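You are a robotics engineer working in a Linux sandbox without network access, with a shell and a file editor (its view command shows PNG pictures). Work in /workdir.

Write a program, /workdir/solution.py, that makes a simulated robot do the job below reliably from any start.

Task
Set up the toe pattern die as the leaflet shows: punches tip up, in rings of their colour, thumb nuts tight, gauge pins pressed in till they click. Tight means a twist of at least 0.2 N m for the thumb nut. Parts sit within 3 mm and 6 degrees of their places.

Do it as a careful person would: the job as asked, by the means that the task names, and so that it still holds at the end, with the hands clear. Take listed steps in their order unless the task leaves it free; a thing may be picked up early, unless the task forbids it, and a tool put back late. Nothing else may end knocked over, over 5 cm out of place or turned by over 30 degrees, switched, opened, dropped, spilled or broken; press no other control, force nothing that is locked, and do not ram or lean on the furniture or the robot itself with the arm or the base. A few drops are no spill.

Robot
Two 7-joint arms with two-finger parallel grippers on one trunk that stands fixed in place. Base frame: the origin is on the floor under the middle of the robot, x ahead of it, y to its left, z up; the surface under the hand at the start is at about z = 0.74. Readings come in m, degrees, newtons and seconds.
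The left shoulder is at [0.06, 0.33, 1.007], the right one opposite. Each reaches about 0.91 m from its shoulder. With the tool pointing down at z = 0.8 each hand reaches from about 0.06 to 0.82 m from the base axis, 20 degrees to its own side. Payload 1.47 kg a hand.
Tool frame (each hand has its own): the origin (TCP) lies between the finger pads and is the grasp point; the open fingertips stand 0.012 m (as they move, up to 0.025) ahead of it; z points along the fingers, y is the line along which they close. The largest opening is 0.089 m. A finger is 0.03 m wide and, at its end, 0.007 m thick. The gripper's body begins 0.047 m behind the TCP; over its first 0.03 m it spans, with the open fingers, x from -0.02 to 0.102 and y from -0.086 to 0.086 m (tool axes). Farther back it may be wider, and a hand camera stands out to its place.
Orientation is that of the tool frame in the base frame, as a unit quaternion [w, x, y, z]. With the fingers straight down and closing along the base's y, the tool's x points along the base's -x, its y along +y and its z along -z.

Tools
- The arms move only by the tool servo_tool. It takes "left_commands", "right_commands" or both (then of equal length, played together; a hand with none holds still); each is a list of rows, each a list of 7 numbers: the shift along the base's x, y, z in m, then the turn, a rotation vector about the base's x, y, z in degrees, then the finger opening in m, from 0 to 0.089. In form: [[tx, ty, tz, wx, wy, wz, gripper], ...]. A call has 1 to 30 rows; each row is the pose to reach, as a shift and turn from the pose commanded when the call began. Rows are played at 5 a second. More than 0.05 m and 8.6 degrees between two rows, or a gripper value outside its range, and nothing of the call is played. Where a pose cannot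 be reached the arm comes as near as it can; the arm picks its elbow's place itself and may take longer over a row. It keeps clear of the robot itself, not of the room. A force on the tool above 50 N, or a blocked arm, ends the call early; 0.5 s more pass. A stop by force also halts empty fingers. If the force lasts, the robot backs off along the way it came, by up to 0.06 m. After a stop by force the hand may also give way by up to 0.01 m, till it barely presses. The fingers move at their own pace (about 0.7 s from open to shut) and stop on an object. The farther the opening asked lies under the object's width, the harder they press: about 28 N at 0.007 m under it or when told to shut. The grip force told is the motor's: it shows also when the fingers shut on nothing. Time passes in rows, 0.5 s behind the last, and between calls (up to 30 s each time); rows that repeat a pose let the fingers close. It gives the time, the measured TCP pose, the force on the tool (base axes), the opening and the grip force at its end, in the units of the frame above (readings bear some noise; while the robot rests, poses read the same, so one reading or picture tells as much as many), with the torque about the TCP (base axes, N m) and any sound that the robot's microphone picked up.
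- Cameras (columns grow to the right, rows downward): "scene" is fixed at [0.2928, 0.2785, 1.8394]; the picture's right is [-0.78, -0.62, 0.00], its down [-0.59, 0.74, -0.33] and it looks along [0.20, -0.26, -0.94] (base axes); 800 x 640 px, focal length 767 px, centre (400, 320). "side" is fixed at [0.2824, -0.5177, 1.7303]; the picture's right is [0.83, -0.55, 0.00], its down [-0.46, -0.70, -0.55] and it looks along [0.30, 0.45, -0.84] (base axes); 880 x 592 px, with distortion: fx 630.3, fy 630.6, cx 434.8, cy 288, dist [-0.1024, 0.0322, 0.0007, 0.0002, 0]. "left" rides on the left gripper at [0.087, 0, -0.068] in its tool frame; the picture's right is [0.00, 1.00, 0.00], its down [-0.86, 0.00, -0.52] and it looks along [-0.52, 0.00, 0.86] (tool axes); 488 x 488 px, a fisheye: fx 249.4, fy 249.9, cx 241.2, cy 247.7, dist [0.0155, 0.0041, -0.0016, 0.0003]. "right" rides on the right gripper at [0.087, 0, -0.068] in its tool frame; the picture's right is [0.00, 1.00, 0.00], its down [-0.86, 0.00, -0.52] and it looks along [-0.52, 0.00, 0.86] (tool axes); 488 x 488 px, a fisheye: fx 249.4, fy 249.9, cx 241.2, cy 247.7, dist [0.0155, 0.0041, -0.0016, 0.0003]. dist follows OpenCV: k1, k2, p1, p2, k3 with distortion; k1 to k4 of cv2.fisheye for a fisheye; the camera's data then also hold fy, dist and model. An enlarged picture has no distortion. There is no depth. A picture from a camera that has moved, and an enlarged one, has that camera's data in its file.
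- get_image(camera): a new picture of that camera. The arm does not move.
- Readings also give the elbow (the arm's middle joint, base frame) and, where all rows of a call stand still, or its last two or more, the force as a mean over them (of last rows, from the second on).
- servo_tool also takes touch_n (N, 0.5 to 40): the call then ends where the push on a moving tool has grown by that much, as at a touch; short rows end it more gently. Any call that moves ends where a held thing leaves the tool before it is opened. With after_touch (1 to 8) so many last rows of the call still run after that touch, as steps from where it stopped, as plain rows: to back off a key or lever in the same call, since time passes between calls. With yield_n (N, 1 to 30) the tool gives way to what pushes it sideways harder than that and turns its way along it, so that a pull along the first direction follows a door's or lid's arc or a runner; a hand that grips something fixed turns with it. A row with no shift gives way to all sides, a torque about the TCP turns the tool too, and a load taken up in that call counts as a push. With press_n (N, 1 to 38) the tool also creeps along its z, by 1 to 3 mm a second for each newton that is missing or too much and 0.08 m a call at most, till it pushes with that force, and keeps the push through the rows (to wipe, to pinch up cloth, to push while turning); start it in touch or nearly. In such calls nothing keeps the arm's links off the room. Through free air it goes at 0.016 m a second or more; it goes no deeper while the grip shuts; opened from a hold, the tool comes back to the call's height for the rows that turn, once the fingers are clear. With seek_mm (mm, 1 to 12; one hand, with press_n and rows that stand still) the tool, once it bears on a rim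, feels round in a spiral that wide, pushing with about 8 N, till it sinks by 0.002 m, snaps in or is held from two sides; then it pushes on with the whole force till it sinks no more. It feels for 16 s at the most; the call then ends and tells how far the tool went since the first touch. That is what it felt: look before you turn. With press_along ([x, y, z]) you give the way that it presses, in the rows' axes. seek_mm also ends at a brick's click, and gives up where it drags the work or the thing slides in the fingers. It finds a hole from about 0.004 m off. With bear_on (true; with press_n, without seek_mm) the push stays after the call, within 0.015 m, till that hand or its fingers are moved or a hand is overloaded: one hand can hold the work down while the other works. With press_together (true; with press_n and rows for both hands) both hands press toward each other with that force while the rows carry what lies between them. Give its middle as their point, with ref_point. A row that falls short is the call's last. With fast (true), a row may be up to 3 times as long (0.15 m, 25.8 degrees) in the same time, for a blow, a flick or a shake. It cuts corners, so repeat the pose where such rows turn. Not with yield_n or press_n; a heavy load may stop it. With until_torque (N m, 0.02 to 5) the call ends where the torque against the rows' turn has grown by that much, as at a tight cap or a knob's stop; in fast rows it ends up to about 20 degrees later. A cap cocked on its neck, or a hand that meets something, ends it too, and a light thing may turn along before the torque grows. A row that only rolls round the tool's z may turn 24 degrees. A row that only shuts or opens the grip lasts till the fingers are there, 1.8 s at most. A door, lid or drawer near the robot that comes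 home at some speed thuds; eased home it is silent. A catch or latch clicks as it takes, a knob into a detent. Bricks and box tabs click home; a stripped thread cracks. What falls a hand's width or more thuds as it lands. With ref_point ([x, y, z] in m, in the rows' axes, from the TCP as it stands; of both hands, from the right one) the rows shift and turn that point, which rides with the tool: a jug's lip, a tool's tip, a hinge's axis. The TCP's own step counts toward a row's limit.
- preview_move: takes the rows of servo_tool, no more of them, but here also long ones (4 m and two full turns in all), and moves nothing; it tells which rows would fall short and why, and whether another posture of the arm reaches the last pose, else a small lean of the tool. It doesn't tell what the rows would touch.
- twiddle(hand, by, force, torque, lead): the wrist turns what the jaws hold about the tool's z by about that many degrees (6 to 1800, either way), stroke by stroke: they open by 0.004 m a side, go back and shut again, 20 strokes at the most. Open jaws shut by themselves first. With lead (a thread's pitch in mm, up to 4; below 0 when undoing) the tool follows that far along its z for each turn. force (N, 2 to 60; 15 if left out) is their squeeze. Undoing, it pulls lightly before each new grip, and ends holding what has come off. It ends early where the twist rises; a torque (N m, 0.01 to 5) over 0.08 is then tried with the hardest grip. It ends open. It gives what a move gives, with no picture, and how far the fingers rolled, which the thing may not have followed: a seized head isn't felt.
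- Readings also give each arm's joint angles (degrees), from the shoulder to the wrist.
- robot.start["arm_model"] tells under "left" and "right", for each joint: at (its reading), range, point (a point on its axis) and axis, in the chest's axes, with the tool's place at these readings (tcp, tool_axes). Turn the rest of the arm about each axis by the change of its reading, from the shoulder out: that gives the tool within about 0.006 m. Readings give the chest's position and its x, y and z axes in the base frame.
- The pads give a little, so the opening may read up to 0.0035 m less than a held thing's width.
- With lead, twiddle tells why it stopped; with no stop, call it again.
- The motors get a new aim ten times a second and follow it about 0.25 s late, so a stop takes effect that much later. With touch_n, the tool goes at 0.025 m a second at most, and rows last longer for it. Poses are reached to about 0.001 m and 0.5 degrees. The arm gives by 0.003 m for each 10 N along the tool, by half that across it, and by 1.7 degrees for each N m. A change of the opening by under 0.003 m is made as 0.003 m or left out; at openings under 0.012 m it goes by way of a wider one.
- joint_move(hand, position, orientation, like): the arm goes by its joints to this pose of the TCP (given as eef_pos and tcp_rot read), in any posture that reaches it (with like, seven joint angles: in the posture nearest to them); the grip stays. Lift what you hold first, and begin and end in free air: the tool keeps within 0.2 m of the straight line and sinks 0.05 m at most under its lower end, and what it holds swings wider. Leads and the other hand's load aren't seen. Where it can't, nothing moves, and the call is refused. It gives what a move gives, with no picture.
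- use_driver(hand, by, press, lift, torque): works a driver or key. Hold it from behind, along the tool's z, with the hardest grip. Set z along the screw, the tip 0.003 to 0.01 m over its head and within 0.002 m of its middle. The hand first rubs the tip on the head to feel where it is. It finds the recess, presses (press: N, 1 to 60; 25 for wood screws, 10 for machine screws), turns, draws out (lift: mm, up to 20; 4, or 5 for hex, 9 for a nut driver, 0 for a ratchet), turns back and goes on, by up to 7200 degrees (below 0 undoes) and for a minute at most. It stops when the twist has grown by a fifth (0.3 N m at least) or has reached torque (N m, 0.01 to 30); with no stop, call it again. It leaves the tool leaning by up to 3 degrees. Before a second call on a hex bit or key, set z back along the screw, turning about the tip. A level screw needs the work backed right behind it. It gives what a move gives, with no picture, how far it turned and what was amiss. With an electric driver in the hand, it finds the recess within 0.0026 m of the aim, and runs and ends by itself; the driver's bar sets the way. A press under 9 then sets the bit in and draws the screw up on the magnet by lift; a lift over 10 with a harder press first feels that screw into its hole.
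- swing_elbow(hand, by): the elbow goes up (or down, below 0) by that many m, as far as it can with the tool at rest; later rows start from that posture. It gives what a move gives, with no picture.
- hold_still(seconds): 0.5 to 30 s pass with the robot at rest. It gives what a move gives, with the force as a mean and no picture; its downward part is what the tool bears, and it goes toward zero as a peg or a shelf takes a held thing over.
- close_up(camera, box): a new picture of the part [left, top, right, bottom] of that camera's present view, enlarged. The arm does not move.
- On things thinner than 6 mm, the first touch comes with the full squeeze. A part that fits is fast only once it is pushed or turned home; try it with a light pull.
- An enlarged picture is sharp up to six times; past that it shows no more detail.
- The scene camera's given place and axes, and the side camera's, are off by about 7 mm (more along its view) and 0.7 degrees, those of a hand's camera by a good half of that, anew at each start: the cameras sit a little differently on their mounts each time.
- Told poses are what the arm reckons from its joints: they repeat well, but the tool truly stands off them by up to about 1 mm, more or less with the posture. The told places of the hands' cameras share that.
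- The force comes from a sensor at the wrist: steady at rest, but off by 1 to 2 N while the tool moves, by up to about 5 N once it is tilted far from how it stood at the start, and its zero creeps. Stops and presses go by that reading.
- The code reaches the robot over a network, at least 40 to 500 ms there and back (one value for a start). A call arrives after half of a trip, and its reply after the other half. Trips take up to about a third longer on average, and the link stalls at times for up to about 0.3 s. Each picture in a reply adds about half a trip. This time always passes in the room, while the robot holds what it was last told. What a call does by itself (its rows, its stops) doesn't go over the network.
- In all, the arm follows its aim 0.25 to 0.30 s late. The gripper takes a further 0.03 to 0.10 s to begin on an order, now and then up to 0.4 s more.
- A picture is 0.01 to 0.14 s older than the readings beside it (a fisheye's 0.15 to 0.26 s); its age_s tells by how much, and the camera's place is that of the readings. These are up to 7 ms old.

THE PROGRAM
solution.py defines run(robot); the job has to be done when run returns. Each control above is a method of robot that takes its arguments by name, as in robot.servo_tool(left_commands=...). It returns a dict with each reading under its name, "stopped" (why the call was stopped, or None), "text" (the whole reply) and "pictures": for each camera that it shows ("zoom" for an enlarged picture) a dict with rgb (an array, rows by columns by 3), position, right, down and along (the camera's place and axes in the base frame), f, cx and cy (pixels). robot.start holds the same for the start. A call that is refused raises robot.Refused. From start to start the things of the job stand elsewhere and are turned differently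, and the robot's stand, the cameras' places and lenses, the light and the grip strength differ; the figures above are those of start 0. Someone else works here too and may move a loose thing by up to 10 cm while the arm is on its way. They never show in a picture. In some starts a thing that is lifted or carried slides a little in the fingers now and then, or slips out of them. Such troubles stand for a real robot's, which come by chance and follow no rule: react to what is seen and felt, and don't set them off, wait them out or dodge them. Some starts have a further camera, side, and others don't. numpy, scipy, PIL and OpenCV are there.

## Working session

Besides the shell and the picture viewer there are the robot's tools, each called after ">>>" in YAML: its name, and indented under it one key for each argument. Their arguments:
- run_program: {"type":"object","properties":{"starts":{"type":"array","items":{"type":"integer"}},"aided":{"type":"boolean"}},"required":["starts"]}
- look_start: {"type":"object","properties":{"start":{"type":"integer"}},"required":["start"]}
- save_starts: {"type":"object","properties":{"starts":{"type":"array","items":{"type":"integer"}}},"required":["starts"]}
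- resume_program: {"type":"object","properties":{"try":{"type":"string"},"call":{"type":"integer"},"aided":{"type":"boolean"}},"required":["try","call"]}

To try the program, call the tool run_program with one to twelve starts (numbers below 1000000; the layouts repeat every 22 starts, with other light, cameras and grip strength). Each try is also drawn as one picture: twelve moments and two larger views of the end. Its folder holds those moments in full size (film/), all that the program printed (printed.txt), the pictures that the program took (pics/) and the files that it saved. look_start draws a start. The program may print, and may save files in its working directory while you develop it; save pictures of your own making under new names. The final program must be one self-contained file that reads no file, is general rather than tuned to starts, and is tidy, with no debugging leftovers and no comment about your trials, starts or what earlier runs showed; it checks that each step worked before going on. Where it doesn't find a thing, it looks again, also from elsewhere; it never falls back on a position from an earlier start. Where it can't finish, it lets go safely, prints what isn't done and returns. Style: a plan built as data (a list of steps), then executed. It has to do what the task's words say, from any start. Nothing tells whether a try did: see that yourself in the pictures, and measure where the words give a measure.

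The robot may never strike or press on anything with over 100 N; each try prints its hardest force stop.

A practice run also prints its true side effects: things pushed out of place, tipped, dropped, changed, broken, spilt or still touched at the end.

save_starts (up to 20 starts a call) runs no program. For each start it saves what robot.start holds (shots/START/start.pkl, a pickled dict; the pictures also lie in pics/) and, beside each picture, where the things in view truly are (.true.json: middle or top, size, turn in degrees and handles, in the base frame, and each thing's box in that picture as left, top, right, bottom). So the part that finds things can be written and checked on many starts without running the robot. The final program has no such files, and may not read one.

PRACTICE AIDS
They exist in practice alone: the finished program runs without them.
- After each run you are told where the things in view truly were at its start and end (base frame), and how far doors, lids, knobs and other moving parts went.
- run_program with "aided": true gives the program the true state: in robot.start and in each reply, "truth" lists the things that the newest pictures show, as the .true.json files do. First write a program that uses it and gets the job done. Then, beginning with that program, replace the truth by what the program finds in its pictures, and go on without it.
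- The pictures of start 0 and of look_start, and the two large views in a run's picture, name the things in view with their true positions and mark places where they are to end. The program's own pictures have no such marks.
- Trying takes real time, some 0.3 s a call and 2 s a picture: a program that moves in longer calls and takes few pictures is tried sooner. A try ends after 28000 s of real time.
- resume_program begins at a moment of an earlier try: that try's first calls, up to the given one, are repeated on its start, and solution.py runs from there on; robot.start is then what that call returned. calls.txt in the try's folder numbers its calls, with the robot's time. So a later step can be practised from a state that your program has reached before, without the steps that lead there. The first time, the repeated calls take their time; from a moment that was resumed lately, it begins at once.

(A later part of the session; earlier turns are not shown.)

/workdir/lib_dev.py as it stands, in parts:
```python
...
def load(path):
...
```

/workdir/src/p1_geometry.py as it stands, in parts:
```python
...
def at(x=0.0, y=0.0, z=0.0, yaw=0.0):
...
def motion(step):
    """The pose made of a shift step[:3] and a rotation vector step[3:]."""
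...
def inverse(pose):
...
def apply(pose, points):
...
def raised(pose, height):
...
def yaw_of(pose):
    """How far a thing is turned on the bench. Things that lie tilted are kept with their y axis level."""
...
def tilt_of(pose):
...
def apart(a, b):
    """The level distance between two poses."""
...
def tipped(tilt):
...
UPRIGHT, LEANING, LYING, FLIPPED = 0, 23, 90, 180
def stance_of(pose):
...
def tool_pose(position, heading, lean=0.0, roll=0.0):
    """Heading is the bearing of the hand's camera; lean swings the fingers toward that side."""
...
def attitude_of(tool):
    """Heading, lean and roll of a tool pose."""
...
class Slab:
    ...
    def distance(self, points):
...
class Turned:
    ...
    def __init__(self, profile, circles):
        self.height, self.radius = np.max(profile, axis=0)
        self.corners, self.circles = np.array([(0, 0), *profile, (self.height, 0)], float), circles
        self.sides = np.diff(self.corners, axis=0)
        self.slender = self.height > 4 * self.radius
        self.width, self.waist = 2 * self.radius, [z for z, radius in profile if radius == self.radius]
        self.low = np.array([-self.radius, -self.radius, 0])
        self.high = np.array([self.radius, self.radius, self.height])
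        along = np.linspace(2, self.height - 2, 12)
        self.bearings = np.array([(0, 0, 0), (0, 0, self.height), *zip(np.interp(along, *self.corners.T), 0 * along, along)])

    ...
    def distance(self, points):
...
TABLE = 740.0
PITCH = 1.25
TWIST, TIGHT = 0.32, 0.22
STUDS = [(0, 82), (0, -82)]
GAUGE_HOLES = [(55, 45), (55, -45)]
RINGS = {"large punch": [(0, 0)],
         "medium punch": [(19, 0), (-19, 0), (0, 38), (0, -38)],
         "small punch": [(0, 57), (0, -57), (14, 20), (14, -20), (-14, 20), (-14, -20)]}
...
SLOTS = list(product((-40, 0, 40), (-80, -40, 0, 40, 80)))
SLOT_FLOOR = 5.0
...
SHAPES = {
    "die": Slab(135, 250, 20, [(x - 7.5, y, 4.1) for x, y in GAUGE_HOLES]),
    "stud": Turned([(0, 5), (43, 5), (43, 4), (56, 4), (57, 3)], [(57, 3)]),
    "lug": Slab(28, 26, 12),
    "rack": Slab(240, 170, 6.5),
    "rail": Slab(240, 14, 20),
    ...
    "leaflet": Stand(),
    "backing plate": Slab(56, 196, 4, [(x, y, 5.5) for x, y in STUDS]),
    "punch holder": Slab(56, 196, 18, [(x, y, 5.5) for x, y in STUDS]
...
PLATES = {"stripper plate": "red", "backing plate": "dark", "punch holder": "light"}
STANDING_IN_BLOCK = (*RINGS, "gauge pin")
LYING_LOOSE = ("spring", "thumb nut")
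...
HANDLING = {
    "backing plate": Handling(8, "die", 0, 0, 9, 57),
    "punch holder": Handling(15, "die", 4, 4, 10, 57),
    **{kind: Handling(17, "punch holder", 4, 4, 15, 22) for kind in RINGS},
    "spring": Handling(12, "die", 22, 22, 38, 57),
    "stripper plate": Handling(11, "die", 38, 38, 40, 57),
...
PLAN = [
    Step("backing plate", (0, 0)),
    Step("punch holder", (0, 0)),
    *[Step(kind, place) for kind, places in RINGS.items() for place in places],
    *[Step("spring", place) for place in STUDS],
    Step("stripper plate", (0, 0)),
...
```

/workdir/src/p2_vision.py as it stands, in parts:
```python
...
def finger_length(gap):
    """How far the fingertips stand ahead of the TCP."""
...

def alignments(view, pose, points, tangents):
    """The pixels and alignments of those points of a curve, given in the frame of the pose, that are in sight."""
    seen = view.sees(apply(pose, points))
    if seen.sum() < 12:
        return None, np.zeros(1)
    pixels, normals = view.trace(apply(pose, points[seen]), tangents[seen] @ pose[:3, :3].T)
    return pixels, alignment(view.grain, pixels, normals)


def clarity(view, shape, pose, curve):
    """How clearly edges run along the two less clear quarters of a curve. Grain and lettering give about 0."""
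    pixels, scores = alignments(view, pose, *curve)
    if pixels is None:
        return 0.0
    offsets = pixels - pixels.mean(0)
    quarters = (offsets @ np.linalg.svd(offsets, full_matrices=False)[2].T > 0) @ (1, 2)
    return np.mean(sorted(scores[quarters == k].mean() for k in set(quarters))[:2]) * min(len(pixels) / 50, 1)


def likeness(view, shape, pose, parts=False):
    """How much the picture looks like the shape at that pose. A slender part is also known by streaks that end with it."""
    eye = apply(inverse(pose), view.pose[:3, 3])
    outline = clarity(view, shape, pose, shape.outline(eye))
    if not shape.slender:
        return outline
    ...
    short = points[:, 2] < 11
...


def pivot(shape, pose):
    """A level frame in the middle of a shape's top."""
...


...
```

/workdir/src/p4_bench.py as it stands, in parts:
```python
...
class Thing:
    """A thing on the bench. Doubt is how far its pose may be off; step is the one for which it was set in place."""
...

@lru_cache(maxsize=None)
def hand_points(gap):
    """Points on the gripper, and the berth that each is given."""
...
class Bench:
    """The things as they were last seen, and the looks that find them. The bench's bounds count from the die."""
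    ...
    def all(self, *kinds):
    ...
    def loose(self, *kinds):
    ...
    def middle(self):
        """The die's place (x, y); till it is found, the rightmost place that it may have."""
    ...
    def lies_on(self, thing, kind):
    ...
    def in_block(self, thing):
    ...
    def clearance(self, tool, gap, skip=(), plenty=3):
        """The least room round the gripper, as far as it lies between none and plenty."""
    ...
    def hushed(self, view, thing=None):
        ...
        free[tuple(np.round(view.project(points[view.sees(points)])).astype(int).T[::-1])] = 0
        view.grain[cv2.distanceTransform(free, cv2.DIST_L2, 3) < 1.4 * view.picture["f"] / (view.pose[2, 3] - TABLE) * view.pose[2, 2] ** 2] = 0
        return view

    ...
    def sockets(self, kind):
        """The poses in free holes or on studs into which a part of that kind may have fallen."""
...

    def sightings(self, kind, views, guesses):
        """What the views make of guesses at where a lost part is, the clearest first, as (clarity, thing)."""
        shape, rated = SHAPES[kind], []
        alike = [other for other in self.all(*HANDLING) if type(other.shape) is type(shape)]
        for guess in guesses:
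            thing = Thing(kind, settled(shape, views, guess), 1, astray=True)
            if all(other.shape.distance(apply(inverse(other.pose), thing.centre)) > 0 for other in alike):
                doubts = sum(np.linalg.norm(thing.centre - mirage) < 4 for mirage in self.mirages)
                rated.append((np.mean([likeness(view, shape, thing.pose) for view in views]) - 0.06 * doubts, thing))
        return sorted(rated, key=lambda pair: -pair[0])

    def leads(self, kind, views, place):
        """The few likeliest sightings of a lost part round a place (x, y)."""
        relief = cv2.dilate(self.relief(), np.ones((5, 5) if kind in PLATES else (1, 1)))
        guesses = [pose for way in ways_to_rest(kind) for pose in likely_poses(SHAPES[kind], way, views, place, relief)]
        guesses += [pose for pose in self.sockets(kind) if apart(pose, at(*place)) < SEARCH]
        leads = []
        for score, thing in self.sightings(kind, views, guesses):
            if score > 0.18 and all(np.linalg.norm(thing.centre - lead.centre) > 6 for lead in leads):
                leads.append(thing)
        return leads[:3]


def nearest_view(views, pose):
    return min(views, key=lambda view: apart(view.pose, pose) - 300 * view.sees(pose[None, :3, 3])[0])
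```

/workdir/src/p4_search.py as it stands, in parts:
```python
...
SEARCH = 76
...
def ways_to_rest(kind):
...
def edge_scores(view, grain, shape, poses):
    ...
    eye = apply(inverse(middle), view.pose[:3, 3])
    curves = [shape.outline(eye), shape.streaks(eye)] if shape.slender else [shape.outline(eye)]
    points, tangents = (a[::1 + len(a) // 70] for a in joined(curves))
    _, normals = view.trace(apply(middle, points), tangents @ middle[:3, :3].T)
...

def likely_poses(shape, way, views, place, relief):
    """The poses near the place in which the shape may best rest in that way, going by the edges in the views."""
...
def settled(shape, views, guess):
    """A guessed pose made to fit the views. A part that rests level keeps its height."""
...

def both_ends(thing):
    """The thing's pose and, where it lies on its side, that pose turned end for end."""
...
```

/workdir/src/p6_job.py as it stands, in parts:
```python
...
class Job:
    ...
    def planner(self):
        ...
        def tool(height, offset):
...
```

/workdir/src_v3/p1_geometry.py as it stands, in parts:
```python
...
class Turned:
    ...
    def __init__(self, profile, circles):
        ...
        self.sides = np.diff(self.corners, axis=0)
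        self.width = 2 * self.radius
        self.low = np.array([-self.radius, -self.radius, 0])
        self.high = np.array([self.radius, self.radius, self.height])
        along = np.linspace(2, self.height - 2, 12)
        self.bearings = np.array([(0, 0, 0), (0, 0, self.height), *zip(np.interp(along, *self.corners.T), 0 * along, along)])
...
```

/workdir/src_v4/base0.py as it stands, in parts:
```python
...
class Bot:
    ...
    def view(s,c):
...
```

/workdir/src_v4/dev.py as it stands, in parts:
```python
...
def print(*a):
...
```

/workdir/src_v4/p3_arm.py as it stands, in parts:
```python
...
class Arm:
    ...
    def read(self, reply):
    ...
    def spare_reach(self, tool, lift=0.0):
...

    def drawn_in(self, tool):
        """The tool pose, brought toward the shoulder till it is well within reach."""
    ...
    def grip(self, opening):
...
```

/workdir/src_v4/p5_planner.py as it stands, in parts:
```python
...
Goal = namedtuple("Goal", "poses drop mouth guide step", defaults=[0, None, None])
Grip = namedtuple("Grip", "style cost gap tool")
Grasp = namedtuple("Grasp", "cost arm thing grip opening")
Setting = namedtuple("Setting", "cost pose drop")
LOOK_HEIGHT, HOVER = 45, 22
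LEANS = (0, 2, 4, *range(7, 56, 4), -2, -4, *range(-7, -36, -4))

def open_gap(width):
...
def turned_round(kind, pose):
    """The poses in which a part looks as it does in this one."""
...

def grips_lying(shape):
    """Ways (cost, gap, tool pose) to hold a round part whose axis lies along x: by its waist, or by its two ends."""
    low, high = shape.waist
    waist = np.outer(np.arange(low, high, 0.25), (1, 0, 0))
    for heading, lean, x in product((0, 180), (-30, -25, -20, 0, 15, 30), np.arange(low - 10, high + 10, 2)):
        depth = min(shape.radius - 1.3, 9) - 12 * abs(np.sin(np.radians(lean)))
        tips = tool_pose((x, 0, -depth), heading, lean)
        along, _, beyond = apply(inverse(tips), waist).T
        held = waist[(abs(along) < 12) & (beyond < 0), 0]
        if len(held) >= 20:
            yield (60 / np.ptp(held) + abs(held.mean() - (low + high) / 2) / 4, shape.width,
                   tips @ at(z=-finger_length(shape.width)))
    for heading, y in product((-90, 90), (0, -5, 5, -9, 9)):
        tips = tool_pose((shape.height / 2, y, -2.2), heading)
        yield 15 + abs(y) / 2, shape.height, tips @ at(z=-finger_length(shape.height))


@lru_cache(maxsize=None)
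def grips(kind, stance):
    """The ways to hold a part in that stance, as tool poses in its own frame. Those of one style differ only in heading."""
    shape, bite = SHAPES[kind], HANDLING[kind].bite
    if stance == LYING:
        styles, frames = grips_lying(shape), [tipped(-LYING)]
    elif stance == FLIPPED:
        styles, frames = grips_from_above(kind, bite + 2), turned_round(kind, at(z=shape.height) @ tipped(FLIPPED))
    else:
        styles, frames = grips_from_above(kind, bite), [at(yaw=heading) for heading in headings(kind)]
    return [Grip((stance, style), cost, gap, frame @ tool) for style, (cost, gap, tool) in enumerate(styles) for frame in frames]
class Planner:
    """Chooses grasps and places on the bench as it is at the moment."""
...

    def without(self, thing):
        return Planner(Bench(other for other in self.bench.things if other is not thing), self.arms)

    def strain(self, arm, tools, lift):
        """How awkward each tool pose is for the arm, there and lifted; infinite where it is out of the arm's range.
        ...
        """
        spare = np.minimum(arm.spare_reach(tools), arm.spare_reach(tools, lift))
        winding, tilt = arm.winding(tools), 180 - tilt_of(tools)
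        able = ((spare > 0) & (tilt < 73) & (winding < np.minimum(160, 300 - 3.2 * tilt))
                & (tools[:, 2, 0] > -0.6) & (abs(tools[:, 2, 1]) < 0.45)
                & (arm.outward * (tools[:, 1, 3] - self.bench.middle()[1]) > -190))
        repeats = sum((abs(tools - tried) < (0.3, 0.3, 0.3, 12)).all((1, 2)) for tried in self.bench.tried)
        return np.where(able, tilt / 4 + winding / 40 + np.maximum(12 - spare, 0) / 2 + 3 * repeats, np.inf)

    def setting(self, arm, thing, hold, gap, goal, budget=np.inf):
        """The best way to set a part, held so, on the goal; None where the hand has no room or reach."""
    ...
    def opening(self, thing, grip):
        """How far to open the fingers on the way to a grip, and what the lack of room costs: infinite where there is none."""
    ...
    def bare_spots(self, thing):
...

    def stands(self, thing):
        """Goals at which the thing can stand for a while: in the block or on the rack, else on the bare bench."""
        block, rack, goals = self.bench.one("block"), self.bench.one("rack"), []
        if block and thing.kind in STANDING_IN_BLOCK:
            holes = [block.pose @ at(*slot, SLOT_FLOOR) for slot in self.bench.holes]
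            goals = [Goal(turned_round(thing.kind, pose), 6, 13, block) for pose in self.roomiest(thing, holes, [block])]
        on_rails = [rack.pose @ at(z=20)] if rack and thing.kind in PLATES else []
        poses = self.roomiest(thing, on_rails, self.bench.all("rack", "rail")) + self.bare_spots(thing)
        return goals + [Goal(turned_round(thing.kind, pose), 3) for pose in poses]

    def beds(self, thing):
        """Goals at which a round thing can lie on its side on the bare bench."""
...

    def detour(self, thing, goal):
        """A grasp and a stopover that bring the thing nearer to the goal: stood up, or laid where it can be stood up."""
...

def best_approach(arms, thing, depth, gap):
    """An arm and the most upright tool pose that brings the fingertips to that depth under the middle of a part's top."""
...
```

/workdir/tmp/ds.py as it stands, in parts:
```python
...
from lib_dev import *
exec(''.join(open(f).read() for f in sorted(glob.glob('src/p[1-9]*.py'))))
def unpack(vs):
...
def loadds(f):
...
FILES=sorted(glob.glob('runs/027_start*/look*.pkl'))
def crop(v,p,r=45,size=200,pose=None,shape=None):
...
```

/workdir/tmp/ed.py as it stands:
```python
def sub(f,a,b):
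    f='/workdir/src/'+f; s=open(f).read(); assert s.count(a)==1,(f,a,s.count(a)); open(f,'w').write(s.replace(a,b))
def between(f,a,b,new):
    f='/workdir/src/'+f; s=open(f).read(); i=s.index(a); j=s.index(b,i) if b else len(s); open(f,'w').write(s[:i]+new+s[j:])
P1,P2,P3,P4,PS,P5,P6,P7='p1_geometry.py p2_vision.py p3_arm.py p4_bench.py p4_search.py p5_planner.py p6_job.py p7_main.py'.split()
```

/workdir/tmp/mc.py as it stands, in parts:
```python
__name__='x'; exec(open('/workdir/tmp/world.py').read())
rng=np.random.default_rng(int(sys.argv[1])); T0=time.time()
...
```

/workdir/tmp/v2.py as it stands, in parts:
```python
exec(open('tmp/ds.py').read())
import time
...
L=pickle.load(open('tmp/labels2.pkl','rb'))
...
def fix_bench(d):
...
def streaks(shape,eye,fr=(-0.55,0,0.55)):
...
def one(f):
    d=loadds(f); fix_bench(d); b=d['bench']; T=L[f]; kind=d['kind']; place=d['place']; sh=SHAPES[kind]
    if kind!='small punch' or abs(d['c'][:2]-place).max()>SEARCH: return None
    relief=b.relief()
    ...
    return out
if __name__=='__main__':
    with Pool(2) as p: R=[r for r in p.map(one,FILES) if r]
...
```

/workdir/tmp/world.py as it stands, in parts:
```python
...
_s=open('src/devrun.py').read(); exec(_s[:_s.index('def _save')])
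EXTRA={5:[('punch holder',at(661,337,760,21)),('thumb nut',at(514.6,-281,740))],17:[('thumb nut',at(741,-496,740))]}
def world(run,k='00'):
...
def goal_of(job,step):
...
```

```bash
cd /workdir; export OMP_NUM_THREADS=1; python3 - <<'EOF'
exec(open('tmp/v2.py').read().split('def box_edges')[0])
R=pickle.load(open('tmp/v3.pkl','rb'))
np.set_printoptions(precision=2,suppress=True,linewidth=200)
for r in R:
    if tilt_of(r['T'])<45:
        g=[c for c in r['c'] if c['e'][0]<7 and c['e'][1]<28]
        print(r['tag'],r['kind'][:2],round(tilt_of(r['T'])),'wide',g[0]['F'],'best outline',max(c['F'][0] for c in g).round(2),'near',r['N']['F'])
for lo,hi in ((0,5),(5,45),(45,135)):
    F=np.array([c['F'] for r in R for c in r['c'] if c['e'][0]>25 and lo<=tilt_of(c['pose'])<hi]); print(lo,hi,len(F),'false pct 50/90/99',np.percentile(F,[50,90,99],axis=0).T.tolist().__repr__()[:0],np.percentile(F,[50,90,99],axis=0).T.round(2).tolist())
    M=np.array([max([c['F'][0] for c in r['c'] if c['e'][0]>25 and lo<=tilt_of(c['pose'])<hi],default=0) for r in R]); print('   per case max outline',np.percentile(M,[50,75,90,100]))
F=np.array([r['N']['F'] for r in R if tilt_of(r['T'])>45]); print('lying near',np.percentile(F,[0,10,50],axis=0).T.round(2).tolist())
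for r in R:
    b=[c for c in r['c'] if c['e'][0]>14][:1]
    if b and b[0]['s']>0.28: print(r['tag'],r['kind'][:2],round(b[0]['s'],2),b[0]['F'],'dist',round(b[0]['e'][0]),'tilt',round(tilt_of(b[0]['pose'])),apply(b[0]['pose'],(0,0,20)).round())
EOF
```

```text
2012/0111 me 0 wide [0.67 0.15 0.02] best outline 0.67 near [0.48 0.07 0.11]
2012/0161 sm 0 wide [0.2  0.22 0.11] best outline 0.2 near [0.29 0.14 0.  ]
2012/0208 sm 0 wide [0.34 0.12 0.  ] best outline 0.34 near [0.56 0.06 0.  ]
2012/0232 sm 0 wide [0.34 0.41 0.  ] best outline 0.34 near [0.32 0.22 0.  ]
2013/0140 me 0 wide [0.66 0.38 0.17] best outline 0.66 near [0.75 0.17 0.22]
2013/0187 sm 0 wide [0.21 0.06 0.  ] best outline 0.21 near [0.45 0.1  0.  ]
2013/0260 sm 27 wide [0.07 0.1  0.01] best outline 0.07 near [0.3  0.01 0.  ]
2014/0112 me 0 wide [0.41 0.29 0.02] best outline 0.41 near [0.79 0.2  0.11]
2014/0232 sm 0 wide [0.3  0.15 0.07] best outline 0.3 near [0.51 0.08 0.  ]
2015/0111 me 21 wide [0.27 0.24 0.13] best outline 0.27 near [0.14 0.02 0.02]
2015/0135 sm 0 wide [0.16 0.25 0.  ] best outline 0.16 near [0.35 0.19 0.  ]
2016/0116 me 0 wide [0.48 0.35 0.08] best outline 0.48 near [0.56 0.07 0.08]
2016/0141 sm 0 wide [0.31 0.21 0.18] best outline 0.31 near [0.36 0.13 0.  ]
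2016/0190 la 0 wide [0.33 0.17 0.12] best outline 0.33 near [0.58 0.18 0.16]
2016/0239 sm 0 wide [0.17 0.16 0.32] best outline 0.17 near [0.51 0.06 0.  ]
2017/0161 sm 0 wide [0.26 0.17 0.  ] best outline 0.26 near [0.4  0.03 0.  ]
2017/0210 sm 0 wide [0.13 0.16 0.01] best outline 0.13 near [ 0.27 -0.02  0.  ]
2017/0328 sm 0 wide [0.09 0.11 0.  ] best outline 0.09 near [0.37 0.05 0.  ]
2018/0114 me 0 wide [0.41 0.52 0.03] best outline 0.41 near [0.71 0.12 0.15]
2019/0109 me 0 wide [0.58 0.25 0.08] best outline 0.58 near [0.38 0.11 0.09]
2019/0155 sm 0 wide [ 0.19 -0.12  0.  ] best outline 0.19 near [ 0.44 -0.04  0.02]
2019/0203 sm 0 wide [0.25 0.21 0.  ] best outline 0.25 near [0.19 0.07 0.01]
2019/0227 sm 0 wide [0.07 0.12 0.19] best outline 0.07 near [0.33 0.07 0.05]
0 5 503 false pct 50/90/99  [[-0.03, 0.07, 0.22], [-0.03, 0.22, 0.47], [0.13, 0.37, 0.6]]
   per case max outline [0.06 0.11 0.2  0.36]
5 45 173 false pct 50/90/99  [[-0.03, 0.08, 0.27], [0.13, 0.33, 0.63], [0.25, 0.55, 0.78]]
   per case max outline [0.01 0.07 0.11 0.43]
45 135 525 false pct 50/90/99  [[-0.03, 0.18, 0.41], [0.31, 0.58, 0.77], [0.44, 0.79, 0.9]]
   per case max outline [0.1  0.18 0.28 0.47]
lying near [[0.1, 0.22, 0.4], [0.01, 0.19, 0.4], [0.0, 0.0, 0.02]]
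2012/0161 sm 0.29 [0.15 0.56 0.27] dist 71 tilt 90 [ 586. -177.  744.]
2013/0211 la 0.28 [0.26 0.67 0.72] dist 16 tilt 0 [ 705. -129.  760.]
2013/0303 me 0.5 [0.46 0.56 0.05] dist 77 tilt 90 [ 730. -244.  762.]
2013/0350 sm 0.42 [0.33 0.65 0.28] dist 99 tilt 90 [ 732. -244.  762.]
2016/0214 sm 0.3 [0.12 0.47 0.  ] dist 31 tilt 90 [ 498. -170.  744.]
2016/0306 sm 0.32 [0.13 0.62 0.24] dist 17 tilt 0 [546. -50. 760.]
2017/0210 sm 0.28 [0.35 0.24 0.07] dist 52 tilt 90 [ 596. -131.  744.]
2017/0279 me 0.36 [0.47 0.64 0.77] dist 105 tilt 90 [ 636. -184.  744.]
2017/0303 sm 0.45 [0.41 0.74 0.51] dist 50 tilt 90 [ 638. -185.  744.]
2018/0186 la 0.36 [0.35 0.79 0.83] dist 16 tilt 0 [ 591. -219.  760.]
2018/0281 me 0.34 [0.32 0.71 0.68] dist 17 tilt 0 [ 571. -187.  760.]
```

```bash
cd /workdir; export OMP_NUM_THREADS=1; python3 - <<'EOF'
exec(open('/workdir/tmp/ed.py').read())
between(P2,'def likeness(','def pivot(','''def likeness(view, shape, pose):
    """How much the picture looks like the shape at that pose. A lying rod is also known by streaks that end with it."""
    eye = apply(inverse(pose), view.pose[:3, 3])
    outline = clarity(view, pose, *shape.outline(eye))
    if not shape.slender or stance_of(pose) != LYING:
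        return outline
    points, tangents = shape.streaks(eye)
    short = points[:, 2] < 11
    beyond = [alignments(view, pose, points[short] + (0, 0, z), tangents[short])[1].mean() for z in (-15, shape.height + 3)]
    return (outline + clarity(view, pose, points, tangents)) / 2 - max(0, *beyond) / 4


''')
sub(P2,'def clarity(view, shape, pose, curve):','def clarity(view, pose, points, tangents):')
sub(P2,'alignments(view, pose, *curve)','alignments(view, pose, points, tangents)')
sub(PS,'''    curves = [shape.outline(eye), shape.streaks(eye)] if shape.slender else [shape.outline(eye)]
''','''    curves = [shape.outline(eye), shape.streaks(eye)] if shape.slender and stance_of(middle) == LYING else [shape.outline(eye)]
''')
sub(P4,'''< 1.4 * view.picture["f"] / (view.pose[2, 3] - TABLE) * view.pose[2, 2] ** 2] = 0''','''< view.picture["f"] / (view.pose[2, 3] - TABLE)] = 0''')
between(P4,'    def sightings(','def nearest_view','''    def sightings(self, kind, views, guesses):
        """What the views make of guesses at where a lost part is, the likeliest first, as (score, thing)."""
        shape, rated = SHAPES[kind], []
        alike = [other for other in self.all(*HANDLING) if type(other.shape) is type(shape)]
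        for guess in guesses:
            score, pose = likeliest(views, shape, [guess, settled(shape, views, guess)])
            thing = Thing(kind, pose, 1, astray=True)
            if all(other.shape.distance(apply(inverse(other.pose), thing.centre)) > 0 for other in alike):
                rated.append((score - 0.08 * sum(np.linalg.norm(thing.centre - mirage) < 5 for mirage in self.mirages), thing))
        return sorted(rated, key=lambda pair: -pair[0])

    def leads(self, kind, views, place, bar):
        """The few likeliest sightings of a lost part round a place (x, y) that score over the bar."""
        relief = cv2.dilate(self.relief(), np.ones((5, 5) if kind in PLATES else (1, 1)))
        guesses = [pose for way in ways_to_rest(kind) for pose in likely_poses(SHAPES[kind], way, views, place, relief)]
        guesses += [pose for pose in self.sockets(kind) if apart(pose, at(*place)) < SEARCH]
        leads = []
        for score, thing in self.sightings(kind, views, guesses):
            if score > bar and all(np.linalg.norm(thing.centre - lead.centre) > 6 for lead in leads):
                leads.append(thing)
        return leads[:4]


''')
between(PS,'def both_ends(',None,'''def likeliest(views, shape, poses):
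    """The likeness and the pose of that one of the poses which the views bear out best."""
    return max(((np.mean([likeness(view, shape, pose) for view in views]), pose) for pose in poses), key=lambda pair: pair[0])


def end_for_end(shape, pose):
    return pose @ motion((0, 0, shape.height, 180, 0, 0))

''')

# ---- planner
between(P5,'def grips_lying(','@lru_cache(maxsize=None)\ndef grips(','''def grips_lying(shape):
    """Ways (cost, gap, tool pose) to hold a round part whose axis lies along x: by its side, or by its two ends."""
    leans = (0,) if shape.slender else (-30, -25, -20, 0, 15, 30)
    for low, high, radius in shape.drums:
        side = np.outer(np.arange(low, high, 0.25), (1, 0, 0))
        for heading, lean, x in product((0, 180), leans, np.arange(low - 10, high + 10, 2)):
            depth = min(radius - 1.3, 9) - 12 * abs(np.sin(np.radians(lean)))
            tips = tool_pose((x, 0, -depth), heading, lean)
            along, _, beyond = apply(inverse(tips), side).T
            held = side[(abs(along) < 12) & (beyond < 0), 0]
            if len(held) >= 20 and not any(abs(z - x) < 19 and other > radius for z, other in shape.corners):
                yield (60 / np.ptp(held) + abs(held.mean() - (low + high) / 2) / 4, 2 * radius,
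                       tips @ at(z=-finger_length(2 * radius)))
    for heading, y in product((-90, 90), (0, -5, 5, -9, 9, -11.5, 11.5, -13, 13)):
        tips = tool_pose((shape.height / 2, y, -2.7), heading)
        yield 15 + abs(y), shape.height, tips @ at(z=-finger_length(shape.height))


def grips_to_hand_over(kind, lean):
    """The grips on a rod: one across its foot, and one on its top that leans so much."""
    shape = SHAPES[kind]
    foot = tipped(-LYING) @ tool_pose((shape.height - 38 - 12 * (kind not in RINGS), 0, -2.7), 180) @ at(z=-finger_length(SHANK))
    top = tool_pose((0, 0, shape.height - HANDLING[kind].bite), 180, lean) @ at(lean / 4, 0, -finger_length(shape.width))
    return Grip(None, 0, SHANK, foot), Grip(None, 0, shape.width, top)


''')
sub(P1,'''        self.width, self.waist = 2 * self.radius, [z for z, radius in profile if radius == self.radius]
''','''        self.width = 2 * self.radius
        self.drums = [(z, z + rise, radius) for (z, radius), (rise, flare) in zip(self.corners, self.sides)
                      if rise > 7 and not flare]
''')
sub(P1,'PITCH = 1.25\n','PITCH, SHANK = 1.25, 8\n')
sub(P5,'''Setting = namedtuple("Setting", "cost pose drop")
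''','''Setting = namedtuple("Setting", "cost pose drop")
Handover = namedtuple("Handover", "offer taker grip")
''')
between(P5,'        spare = np.minimum(arm.spare_reach(tools)','    def setting(','''        spare = np.minimum(arm.spare_reach(tools), arm.spare_reach(tools, lift))
        winding, tilt, roll = arm.winding(tools), 180 - tilt_of(tools), abs(tools[:, 2, 1])
        able = ((spare > 0) & (tilt < 73) & (winding < np.minimum(160, 300 - 3.2 * tilt)) & (arm.wrist_bend(tools) > 5)
                & (tools[:, 2, 0] > -0.77) & (roll < 0.45)
                & (arm.outward * (tools[:, 1, 3] - self.bench.middle()[1]) > -190))
        repeats = sum((abs(tools - tried) < (0.3, 0.3, 0.3, 12)).all((1, 2)) for tried in self.bench.tried)
        return np.where(able, tilt / 4 + winding / 40 + 15 * roll + np.maximum(12 - spare, 0) / 2 + 3 * repeats, np.inf)

''')
sub(P3,'''    def drawn_in(self, tool):''','''    def wrist_bend(self, tool):
        """Roughly how far the wrist is from bending over backward, where it would have to flip."""
        way = tool[..., :2, 3] - self.shoulder[:2]
        away, axis = np.linalg.norm(way, axis=-1), tool[..., :2, 2]
        forward, sideways = (axis * way).sum(-1) / away, abs(axis[..., 0] * way[..., 1] - axis[..., 1] * way[..., 0]) / away
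        return away / 8 - 19 - 1.35 * np.degrees(np.arcsin(forward)) + 0.3 * np.degrees(np.arcsin(sideways))

    @property
    def twisted(self):
        return self.joints[5] < -10 or (abs(self.joints[[0, 2, 4]]) > 105).any()

    def drawn_in(self, tool):''')
between(P5,'    def detour(','def best_approach(','''    def handover(self, thing, goal):
        """A grasp on the foot of a lying rod, and a handover in the air after which the other hand can set it on the goal."""
        foot, _ = grips_to_hand_over(thing.kind, 0)
        (opening, _), ways = self.opening(thing, foot), []
        spots = [raised(spot, height) for spot, height in product(self.bare_spots(thing), (35, 65))] if opening else []
        for (giver, taker), lean in product((self.arms, self.arms[::-1]), (0, 7, 14, 21, 28)):
            _, top = grips_to_hand_over(thing.kind, lean)
            setting = spots and self.setting(taker, thing, inverse(top.tool), top.gap, goal)
            for spot in spots if setting else ():
                pose = spot @ at(yaw=90 * taker.outward) @ tipped(50 - lean / 3)
                cost = (self.strain(giver, np.array([thing.pose, pose]) @ foot.tool, LOOK_HEIGHT).sum() + setting.cost
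                        + self.strain(taker, pose[None] @ top.tool, LOOK_HEIGHT)[0] + (spot[2, 3] - TABLE) / 10)
                if cost < np.inf and all(self.bench.clearance(pose @ grip.tool, 30, [thing]) > 2 for grip in (foot, top)):
                    ways.append((Grasp(cost, giver, thing, foot, opening), Handover(pose @ foot.tool, taker, top)))
        return min(ways, key=lambda way: way[0].cost, default=None)

    def righting(self, thing, goal):
        """A grasp and a place or handover by which the thing comes upright, within reach of a hand that can set it on the goal."""
        if thing.shape.slender and stance_of(thing.pose) == LYING:
            return self.handover(thing, goal)
        later = self.without(thing)
        for stand in self.stands(thing):
            grasp = self.grasp([thing], stand)
            if grasp and later.grasp([Thing(thing.kind, stand.poses[0])], goal):
                return grasp, stand
        return None

    def detour(self, thing, goal):
        """A move that brings the thing nearer to the goal: it is righted, or laid where it can be."""
        move, later = self.righting(thing, goal), self.without(thing)
        for bed in self.beds(thing) if not move and stance_of(thing.pose) != UPRIGHT else ():
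            grasp = self.grasp([thing], bed)
            if grasp and later.righting(Thing(thing.kind, bed.poses[0]), goal):
                return grasp, bed
        return move

    def clearing(self, thing):
        """A grasp and a stand that take a neighbour out of the fingers' way to the thing."""
        covered, centre = any(plate.step for plate in self.bench.all("stripper plate")), at(*thing.centre)
        near = [other for other in self.bench.all(*STANDING_IN_BLOCK, *LYING_LOOSE)
                if other is not thing and not (covered and other.step) and apart(other.pose, centre) < 55]
        near.sort(key=lambda other: apart(other.pose, centre))
        groups = [[other] for other in near] + [near[:count] for count in range(2, len(near) + 1)]
        for group in (group for group in groups if self.without(*group).grasp([thing])):
            for other in group:
                for stand in self.stands(other, shun=centre):
                    grasp = self.grasp([other], stand)
                    if grasp:
                        return grasp, stand
        return None

    def move(self, things, goal):
        """A grasp and where it takes its part: to the goal if it can, else on the way there. None where there is none."""
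        grasp = self.grasp(things, goal)
        if grasp:
            return grasp, goal
        moves = (self.detour(thing, goal) or thing.astray and self.clearing(thing) for thing in things)
        return next(filter(None, moves), None)


''')
sub(P5,'''    def without(self, thing):
        return Planner(Bench(other for other in self.bench.things if other is not thing), self.arms)''','''    def without(self, *things):
        return Planner(Bench(other for other in self.bench.things if other not in things), self.arms)''')
sub(P5,'''    def stands(self, thing):
        """Goals at which the thing can stand for a while: in the block or on the rack, else on the bare bench."""''','''    def stands(self, thing, shun=at()):
        """Goals away from shun at which the thing can stand for a while: in the block or on the rack, else on the bench."""''')
sub(P5,'''            holes = [block.pose @ at(*slot, SLOT_FLOOR) for slot in self.bench.holes]
''','''            holes = [block.pose @ at(*slot, SLOT_FLOOR) for slot in self.bench.holes if apart(block.pose @ at(*slot), shun) > 55]
''')
sub(P5,'''        return goals + [Goal(turned_round(thing.kind, pose), 3) for pose in poses]''','''        return goals + [Goal(turned_round(thing.kind, pose), 3) for pose in poses if apart(pose, shun) > 55]''')
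EOF
cat > tmp/pl.py <<'EOF'
exec(open('tmp/world.py').read().split("if __name__")[0])
exec(open('tmp/v2.py').read().split('def box_edges')[0].replace("exec(open('tmp/ds.py').read())",open('tmp/ds.py').read().split("p[1-9]*.py'))))")[1]))
def desc(g,pl,goal):
    th=g.thing; a=attitude_of(th.pose@g.grip.tool)
    s=f"{th.kind[:2]}{g.arm.side[0].upper()}{a[1]:.0f}"+(f"E{(g.grip.tool[1,3]):.0f}" if g.grip.gap>th.shape.width and th.kind not in PLATES else '')+('n' if g.opening<open_gap(g.grip.gap) else '')
    return s+('' if pl is goal else f'[hand {attitude_of(pl.offer)[1]:.0f} z{pl.offer[2,3]-740:.0f}]' if isinstance(pl,Handover) else '[bed]' if stance_of(pl.poses[0]) else '[hole]' if pl.guide else '[stand]')
def plan(job,step):
    b=job.bench; out=[]; goal=goal_of(job,step)
    for _ in range(7):
        things=b.loose(step.kind)
        mv=job.planner().move([t for t in things if t.astray] or things,goal)
        if not mv: return out+['NONE']
        g,pl=mv; th=g.thing; out.append(desc(g,pl,goal))
        if b.in_block(th): b.holes.add(min(SLOTS, key=lambda slot: apart(b.one("block").pose @ at(*slot), th.pose)))
        if pl is goal or isinstance(pl,Handover): return out
        th.pose,th.step,th.astray,th.doubt=pl.poses[0],pl.step,not pl.guide,0
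    return out+['LOOP']
def one(f):
    d=loadds(f); fix_bench(d); b=d['bench']; T=L[f]; t0=time.time()
    job=world('026_start2003'); job.bench=b
    for t in b.things:
        t.step=PLAN[0] if t.kind in ('backing plate','punch holder') else None
        if t.kind in RINGS and not b.in_block(t) and not b.lies_on(t,'punch holder'): t.kind='large punch' if d['kind']!='large punch' else 'small punch'
    ax=T[:3,2]; T=at(*apply(T,(0,0,20)),np.degrees(np.arctan2(ax[1],ax[0])))@tipped(tilt_of(T))@at(z=-20)
    b.things.append(Thing(d['kind'],T,1,True))
    step=[s for s in PLAN if s.kind==d['kind']][0]
    return f"{d['tag']} t{tilt_of(T):3.0f} "+' '.join(plan(job,step))+f' {time.time()-t0:.0f}s'
if __name__=='__main__':
    with Pool(2) as p: X=p.map(one,FILES)
    X.sort(key=lambda r:r[10:14])
    for a,b in zip(X[::2],X[1::2]+['']): print(a.ljust(66),b)
EOF
time python3 tmp/pl.py
```

```text
2012/0111 t  0 meL-0 0s                                            2012/0161 t  0 smR11 0s
2012/0208 t  0 smR11 1s                                            2012/0232 t  0 smL-0 0s
2013/0140 t  0 meR19 0s                                            2013/0187 t  0 smR19 0s
2014/0112 t  0 meR-0 0s                                            2014/0232 t  0 smR-0 0s
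2015/0135 t  0 smL-0 0s                                            2016/0116 t  0 meR-0 0s
2016/0141 t  0 smL-0 0s                                            2016/0190 t  0 laL-0 0s
2016/0239 t  0 smL-0 0s                                            2017/0161 t  0 smR2 1s
2017/0210 t  0 smL2 0s                                             2017/0328 t  0 smL-0 2s
2018/0114 t  0 meR-0 0s                                            2019/0109 t  0 meR11 0s
2019/0155 t  0 smR15 0s                                            2019/0203 t  0 smR11 1s
2019/0227 t  0 smR15 0s                                            2015/0111 t 21 meL6 0s
2013/0260 t 27 NONE 2s                                             2015/0262 t 61 NONE 14s
2013/0350 t 74 laR-0[stand] NONE 2s                                2012/0137 t 90 smL-0E9[bed] smR-0[hand -40 z53] 1s
2012/0185 t 90 smR-0[stand] gaR-0[stand] NONE 24s                  2012/0276 t 90 meR-0[hand -40 z53] 0s
2012/0300 t 90 smR-0E0[bed] smR-0[hand -40 z53] 1s                 2013/0163 t 90 smR-0E0[bed] smR-0[hand -40 z53] 1s
2013/0211 t 90 laR-0n[bed] laR-0[hand -42 z53] 1s                  2013/0236 t 90 meR-0[stand] smR-0E0[bed] smR-0[hand -40 z53] 2s
2013/0303 t 90 meR-0E9[bed] meR-0[hand -42 z53] 1s                 2013/0327 t 90 smR-0E-12[bed] smR-0[hand -40 z53] 1s
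2014/0136 t 90 smR-0[hand -40 z53] 0s                              2014/0160 t 90 smR-0[hand -40 z53] 0s
2014/0183 t 90 laR-0E0[bed] laL-0[hand -40 z53] 1s                 2014/0208 t 90 smR-0E0[bed] smR-0[hand -40 z53] 1s
2014/0277 t 90 meR-0E0[bed] meL-0[hand -40 z53] 1s                 2014/0301 t 90 smL-0[bed] smR-0[hand -40 z53] 1s
2014/0325 t 90 smR-0[bed] smR-0[hand -40 z53] 1s                   2015/0159 t 90 smL-0[bed] smR-0[hand -40 z53] 1s
2015/0185 t 90 NONE 16s                                            2015/0213 t 90 laL-0[stand] smL-0E13[bed] smR-0[hand -40 z53] 1s
2015/0290 t 90 smL-0[bed] smR-0[hand -40 z53] 1s                   2015/0312 t 90 smR-0E-5[bed] smR-0[hand -40 z53] 1s
2016/0165 t 90 smR-0n[bed] smR-0[hand -40 z53] 1s                  2016/0214 t 90 smR-0[hand -40 z53] 0s
2016/0281 t 90 meR-0[bed] meL-0[hand -40 z53] 1s                   2016/0306 t 90 smL-0[bed] smR-0[hand -40 z53] 1s
2016/0330 t 90 gaR-0[stand] NONE 2s                                2017/0112 t 90 meL-0E5[bed] meL-0[hand -40 z53] 1s
2017/0137 t 90 smL-0[hand -42 z53] 0s                              2017/0185 t 90 laR-0[bed] laR-0[hand -40 z53] 1s
2017/0234 t 90 smL-0[bed] smR-0[hand -40 z53] 1s                   2017/0279 t 90 meR-0n[bed] meL-0[hand -40 z53] 1s
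2017/0303 t 90 NONE 0s                                             2018/0138 t 90 smR-0[hand -42 z53] 0s
2018/0161 t 90 smR-0[stand] smR-0 2s                               2018/0186 t 90 laR-0n[hand -45 z52] 0s
2018/0210 t 90 smR-0[hand -42 z53] 0s                              2018/0235 t 90 smR-0E5[bed] smL-0[hand -40 z53] 1s
2018/0281 t 90 meR-0[bed] meL-0[hand -40 z53] 1s                   2018/0305 t 90 smR-0[bed] smL-0[hand -40 z53] 1s
2018/0329 t 90 smR-0E0[bed] smL-0[hand -40 z53] 1s                 2019/0134 t 90 smR-0[hand -42 z53] 0s
2019/0179 t 90 laR-0[bed] laL-0[hand -42 z53] 1s                   2019/0271 t 90 meR-0E-5[bed] meR-0[hand -45 z52] 1s
2019/0296 t 90 smR-0n[bed] smR-0[hand -42 z53] 1s                  2019/0320 t107 NONE 0s
real	0m50.786s
user	1m36.297s
sys	0m0.462s
```

```bash
cd /workdir; export OMP_NUM_THREADS=1; python3 - <<'EOF'
exec(open('/workdir/tmp/ed.py').read())
sub(P5,"depth = min(radius - 1.3, 9) - 12","depth = min(radius - 2.3, 9) - 12")
sub(P5,"tips = tool_pose((shape.height / 2, y, -2.7), heading)","tips = tool_pose((shape.height / 2, y, -1.7), heading)")
sub(P5,"(kind not in RINGS), 0, -2.7), 180)","(kind not in RINGS), 0, -1.7), 180)")
EOF
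time python3 tmp/pl.py | grep -o "20[0-9/]* t[ 0-9]* [^ ]*.\{0,45\}" | sed 's/  .*20.*//' | head -0;  python3 tmp/pl.py > tmp/pl.txt; sed 's/   */\n/g' tmp/pl.txt | grep -v "^[0-9]* [a-zA-Z0-9-]* [0-9]*s$" | grep -E "NONE|E-?[0-9]|stand|hole"
```

```text
2013/0260 t 27 NONE 2s
2015/0262 t 61 NONE 14s
2013/0350 t 74 laR-0[stand] NONE 2s
2012/0137 t 90 smL-0E9[bed] smR-0[hand -40 z54] 1s
2012/0185 t 90 smR-0[stand] gaR-0[stand] NONE 23s
2013/0303 t 90 meR-0E9[bed] meR-0[hand -42 z54] 1s
2013/0327 t 90 smR-0E-12[bed] smR-0[hand -40 z54] 1s
2014/0183 t 90 laR-0E0[bed] laL-0[hand -40 z54] 1s
2014/0208 t 90 smR-0E0[bed] smR-0[hand -40 z54] 1s
2015/0185 t 90 NONE 14s
2015/0213 t 90 laL-0[stand] smL-0E13[bed] smR-0[hand -40 z54] 1s
2016/0330 t 90 gaR-0[stand] NONE 2s
2017/0112 t 90 meL-0E5[bed] meL-0[hand -40 z54] 1s
2018/0161 t 90 smR-0[stand] smR-0 2s
2018/0235 t 90 smR-0E9[bed] smL-0[hand -40 z54] 1s
2018/0329 t 90 smR-0E0[bed] smL-0[hand -40 z54] 1s
2019/0320 t107 NONE 0s
real	0m49.346s
user	1m32.500s
sys	0m0.220s
```

```bash
cd /workdir; export OMP_NUM_THREADS=1; python3 - <<'EOF'
exec(open('tmp/v2.py').read().split('def box_edges')[0])
ims=[]
for tag in '2013/0260 2015/0262 2013/0350 2012/0185 2015/0185 2016/0330 2019/0320 2018/0161'.split():
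    f=[f for f in FILES if f[-17:-13]+'/'+f[-8:-4]==tag][0]; d=loadds(f); T=L[f]; c=apply(T,(0,0,20))
    print(tag,c.round(),[ (t.kind,t.pose[:3,3].round().tolist(),round(yaw_of(t.pose))) for t in d['bench'].all('die','leaflet')])
    for v in d['views'][:2]:
        im=crop(v,c,60,300,T,SHAPES[d['kind']]); cv2.putText(im,tag,(3,15),0,.5,(0,255,255)); ims.append(im)
cv2.imwrite('tmp/m.png',np.vstack([np.hstack(ims[k:k+4]) for k in range(0,16,4)]))
EOF
```

```text
2013/0260 [726. -33. 801.] [('die', [724.0, 41.0, 740.0], 0), ('leaflet', [870.0, 106.0, 740.0], 5)]
2015/0262 [540. -25. 753.] [('die', [626.0, 89.0, 740.0], -1), ('leaflet', [788.0, 89.0, 740.0], 0)]
2013/0350 [ 665. -172.  749.] [('die', [724.0, 41.0, 740.0], 0), ('leaflet', [870.0, 106.0, 740.0], 5)]
2012/0185 [ 657. -136.  744.] [('die', [676.0, 39.0, 740.0], 0), ('leaflet', [829.0, 73.0, 740.0], -3)]
2015/0185 [510.  21. 744.] [('die', [626.0, 89.0, 740.0], -1), ('leaflet', [788.0, 89.0, 740.0], 0)]
2016/0330 [ 501. -149.  744.] [('die', [625.0, 39.0, 740.0], 0), ('leaflet', [718.0, 49.0, 740.0], -1)]
2019/0320 [ 737. -142.  748.] [('die', [723.0, -9.0, 740.0], 0), ('leaflet', [867.0, -22.0, 740.0], 3)]
2018/0161 [ 546. -331.  762.] [('die', [673.0, -109.0, 740.0], 0), ('leaflet', [838.0, -110.0, 740.0], 0)]
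```

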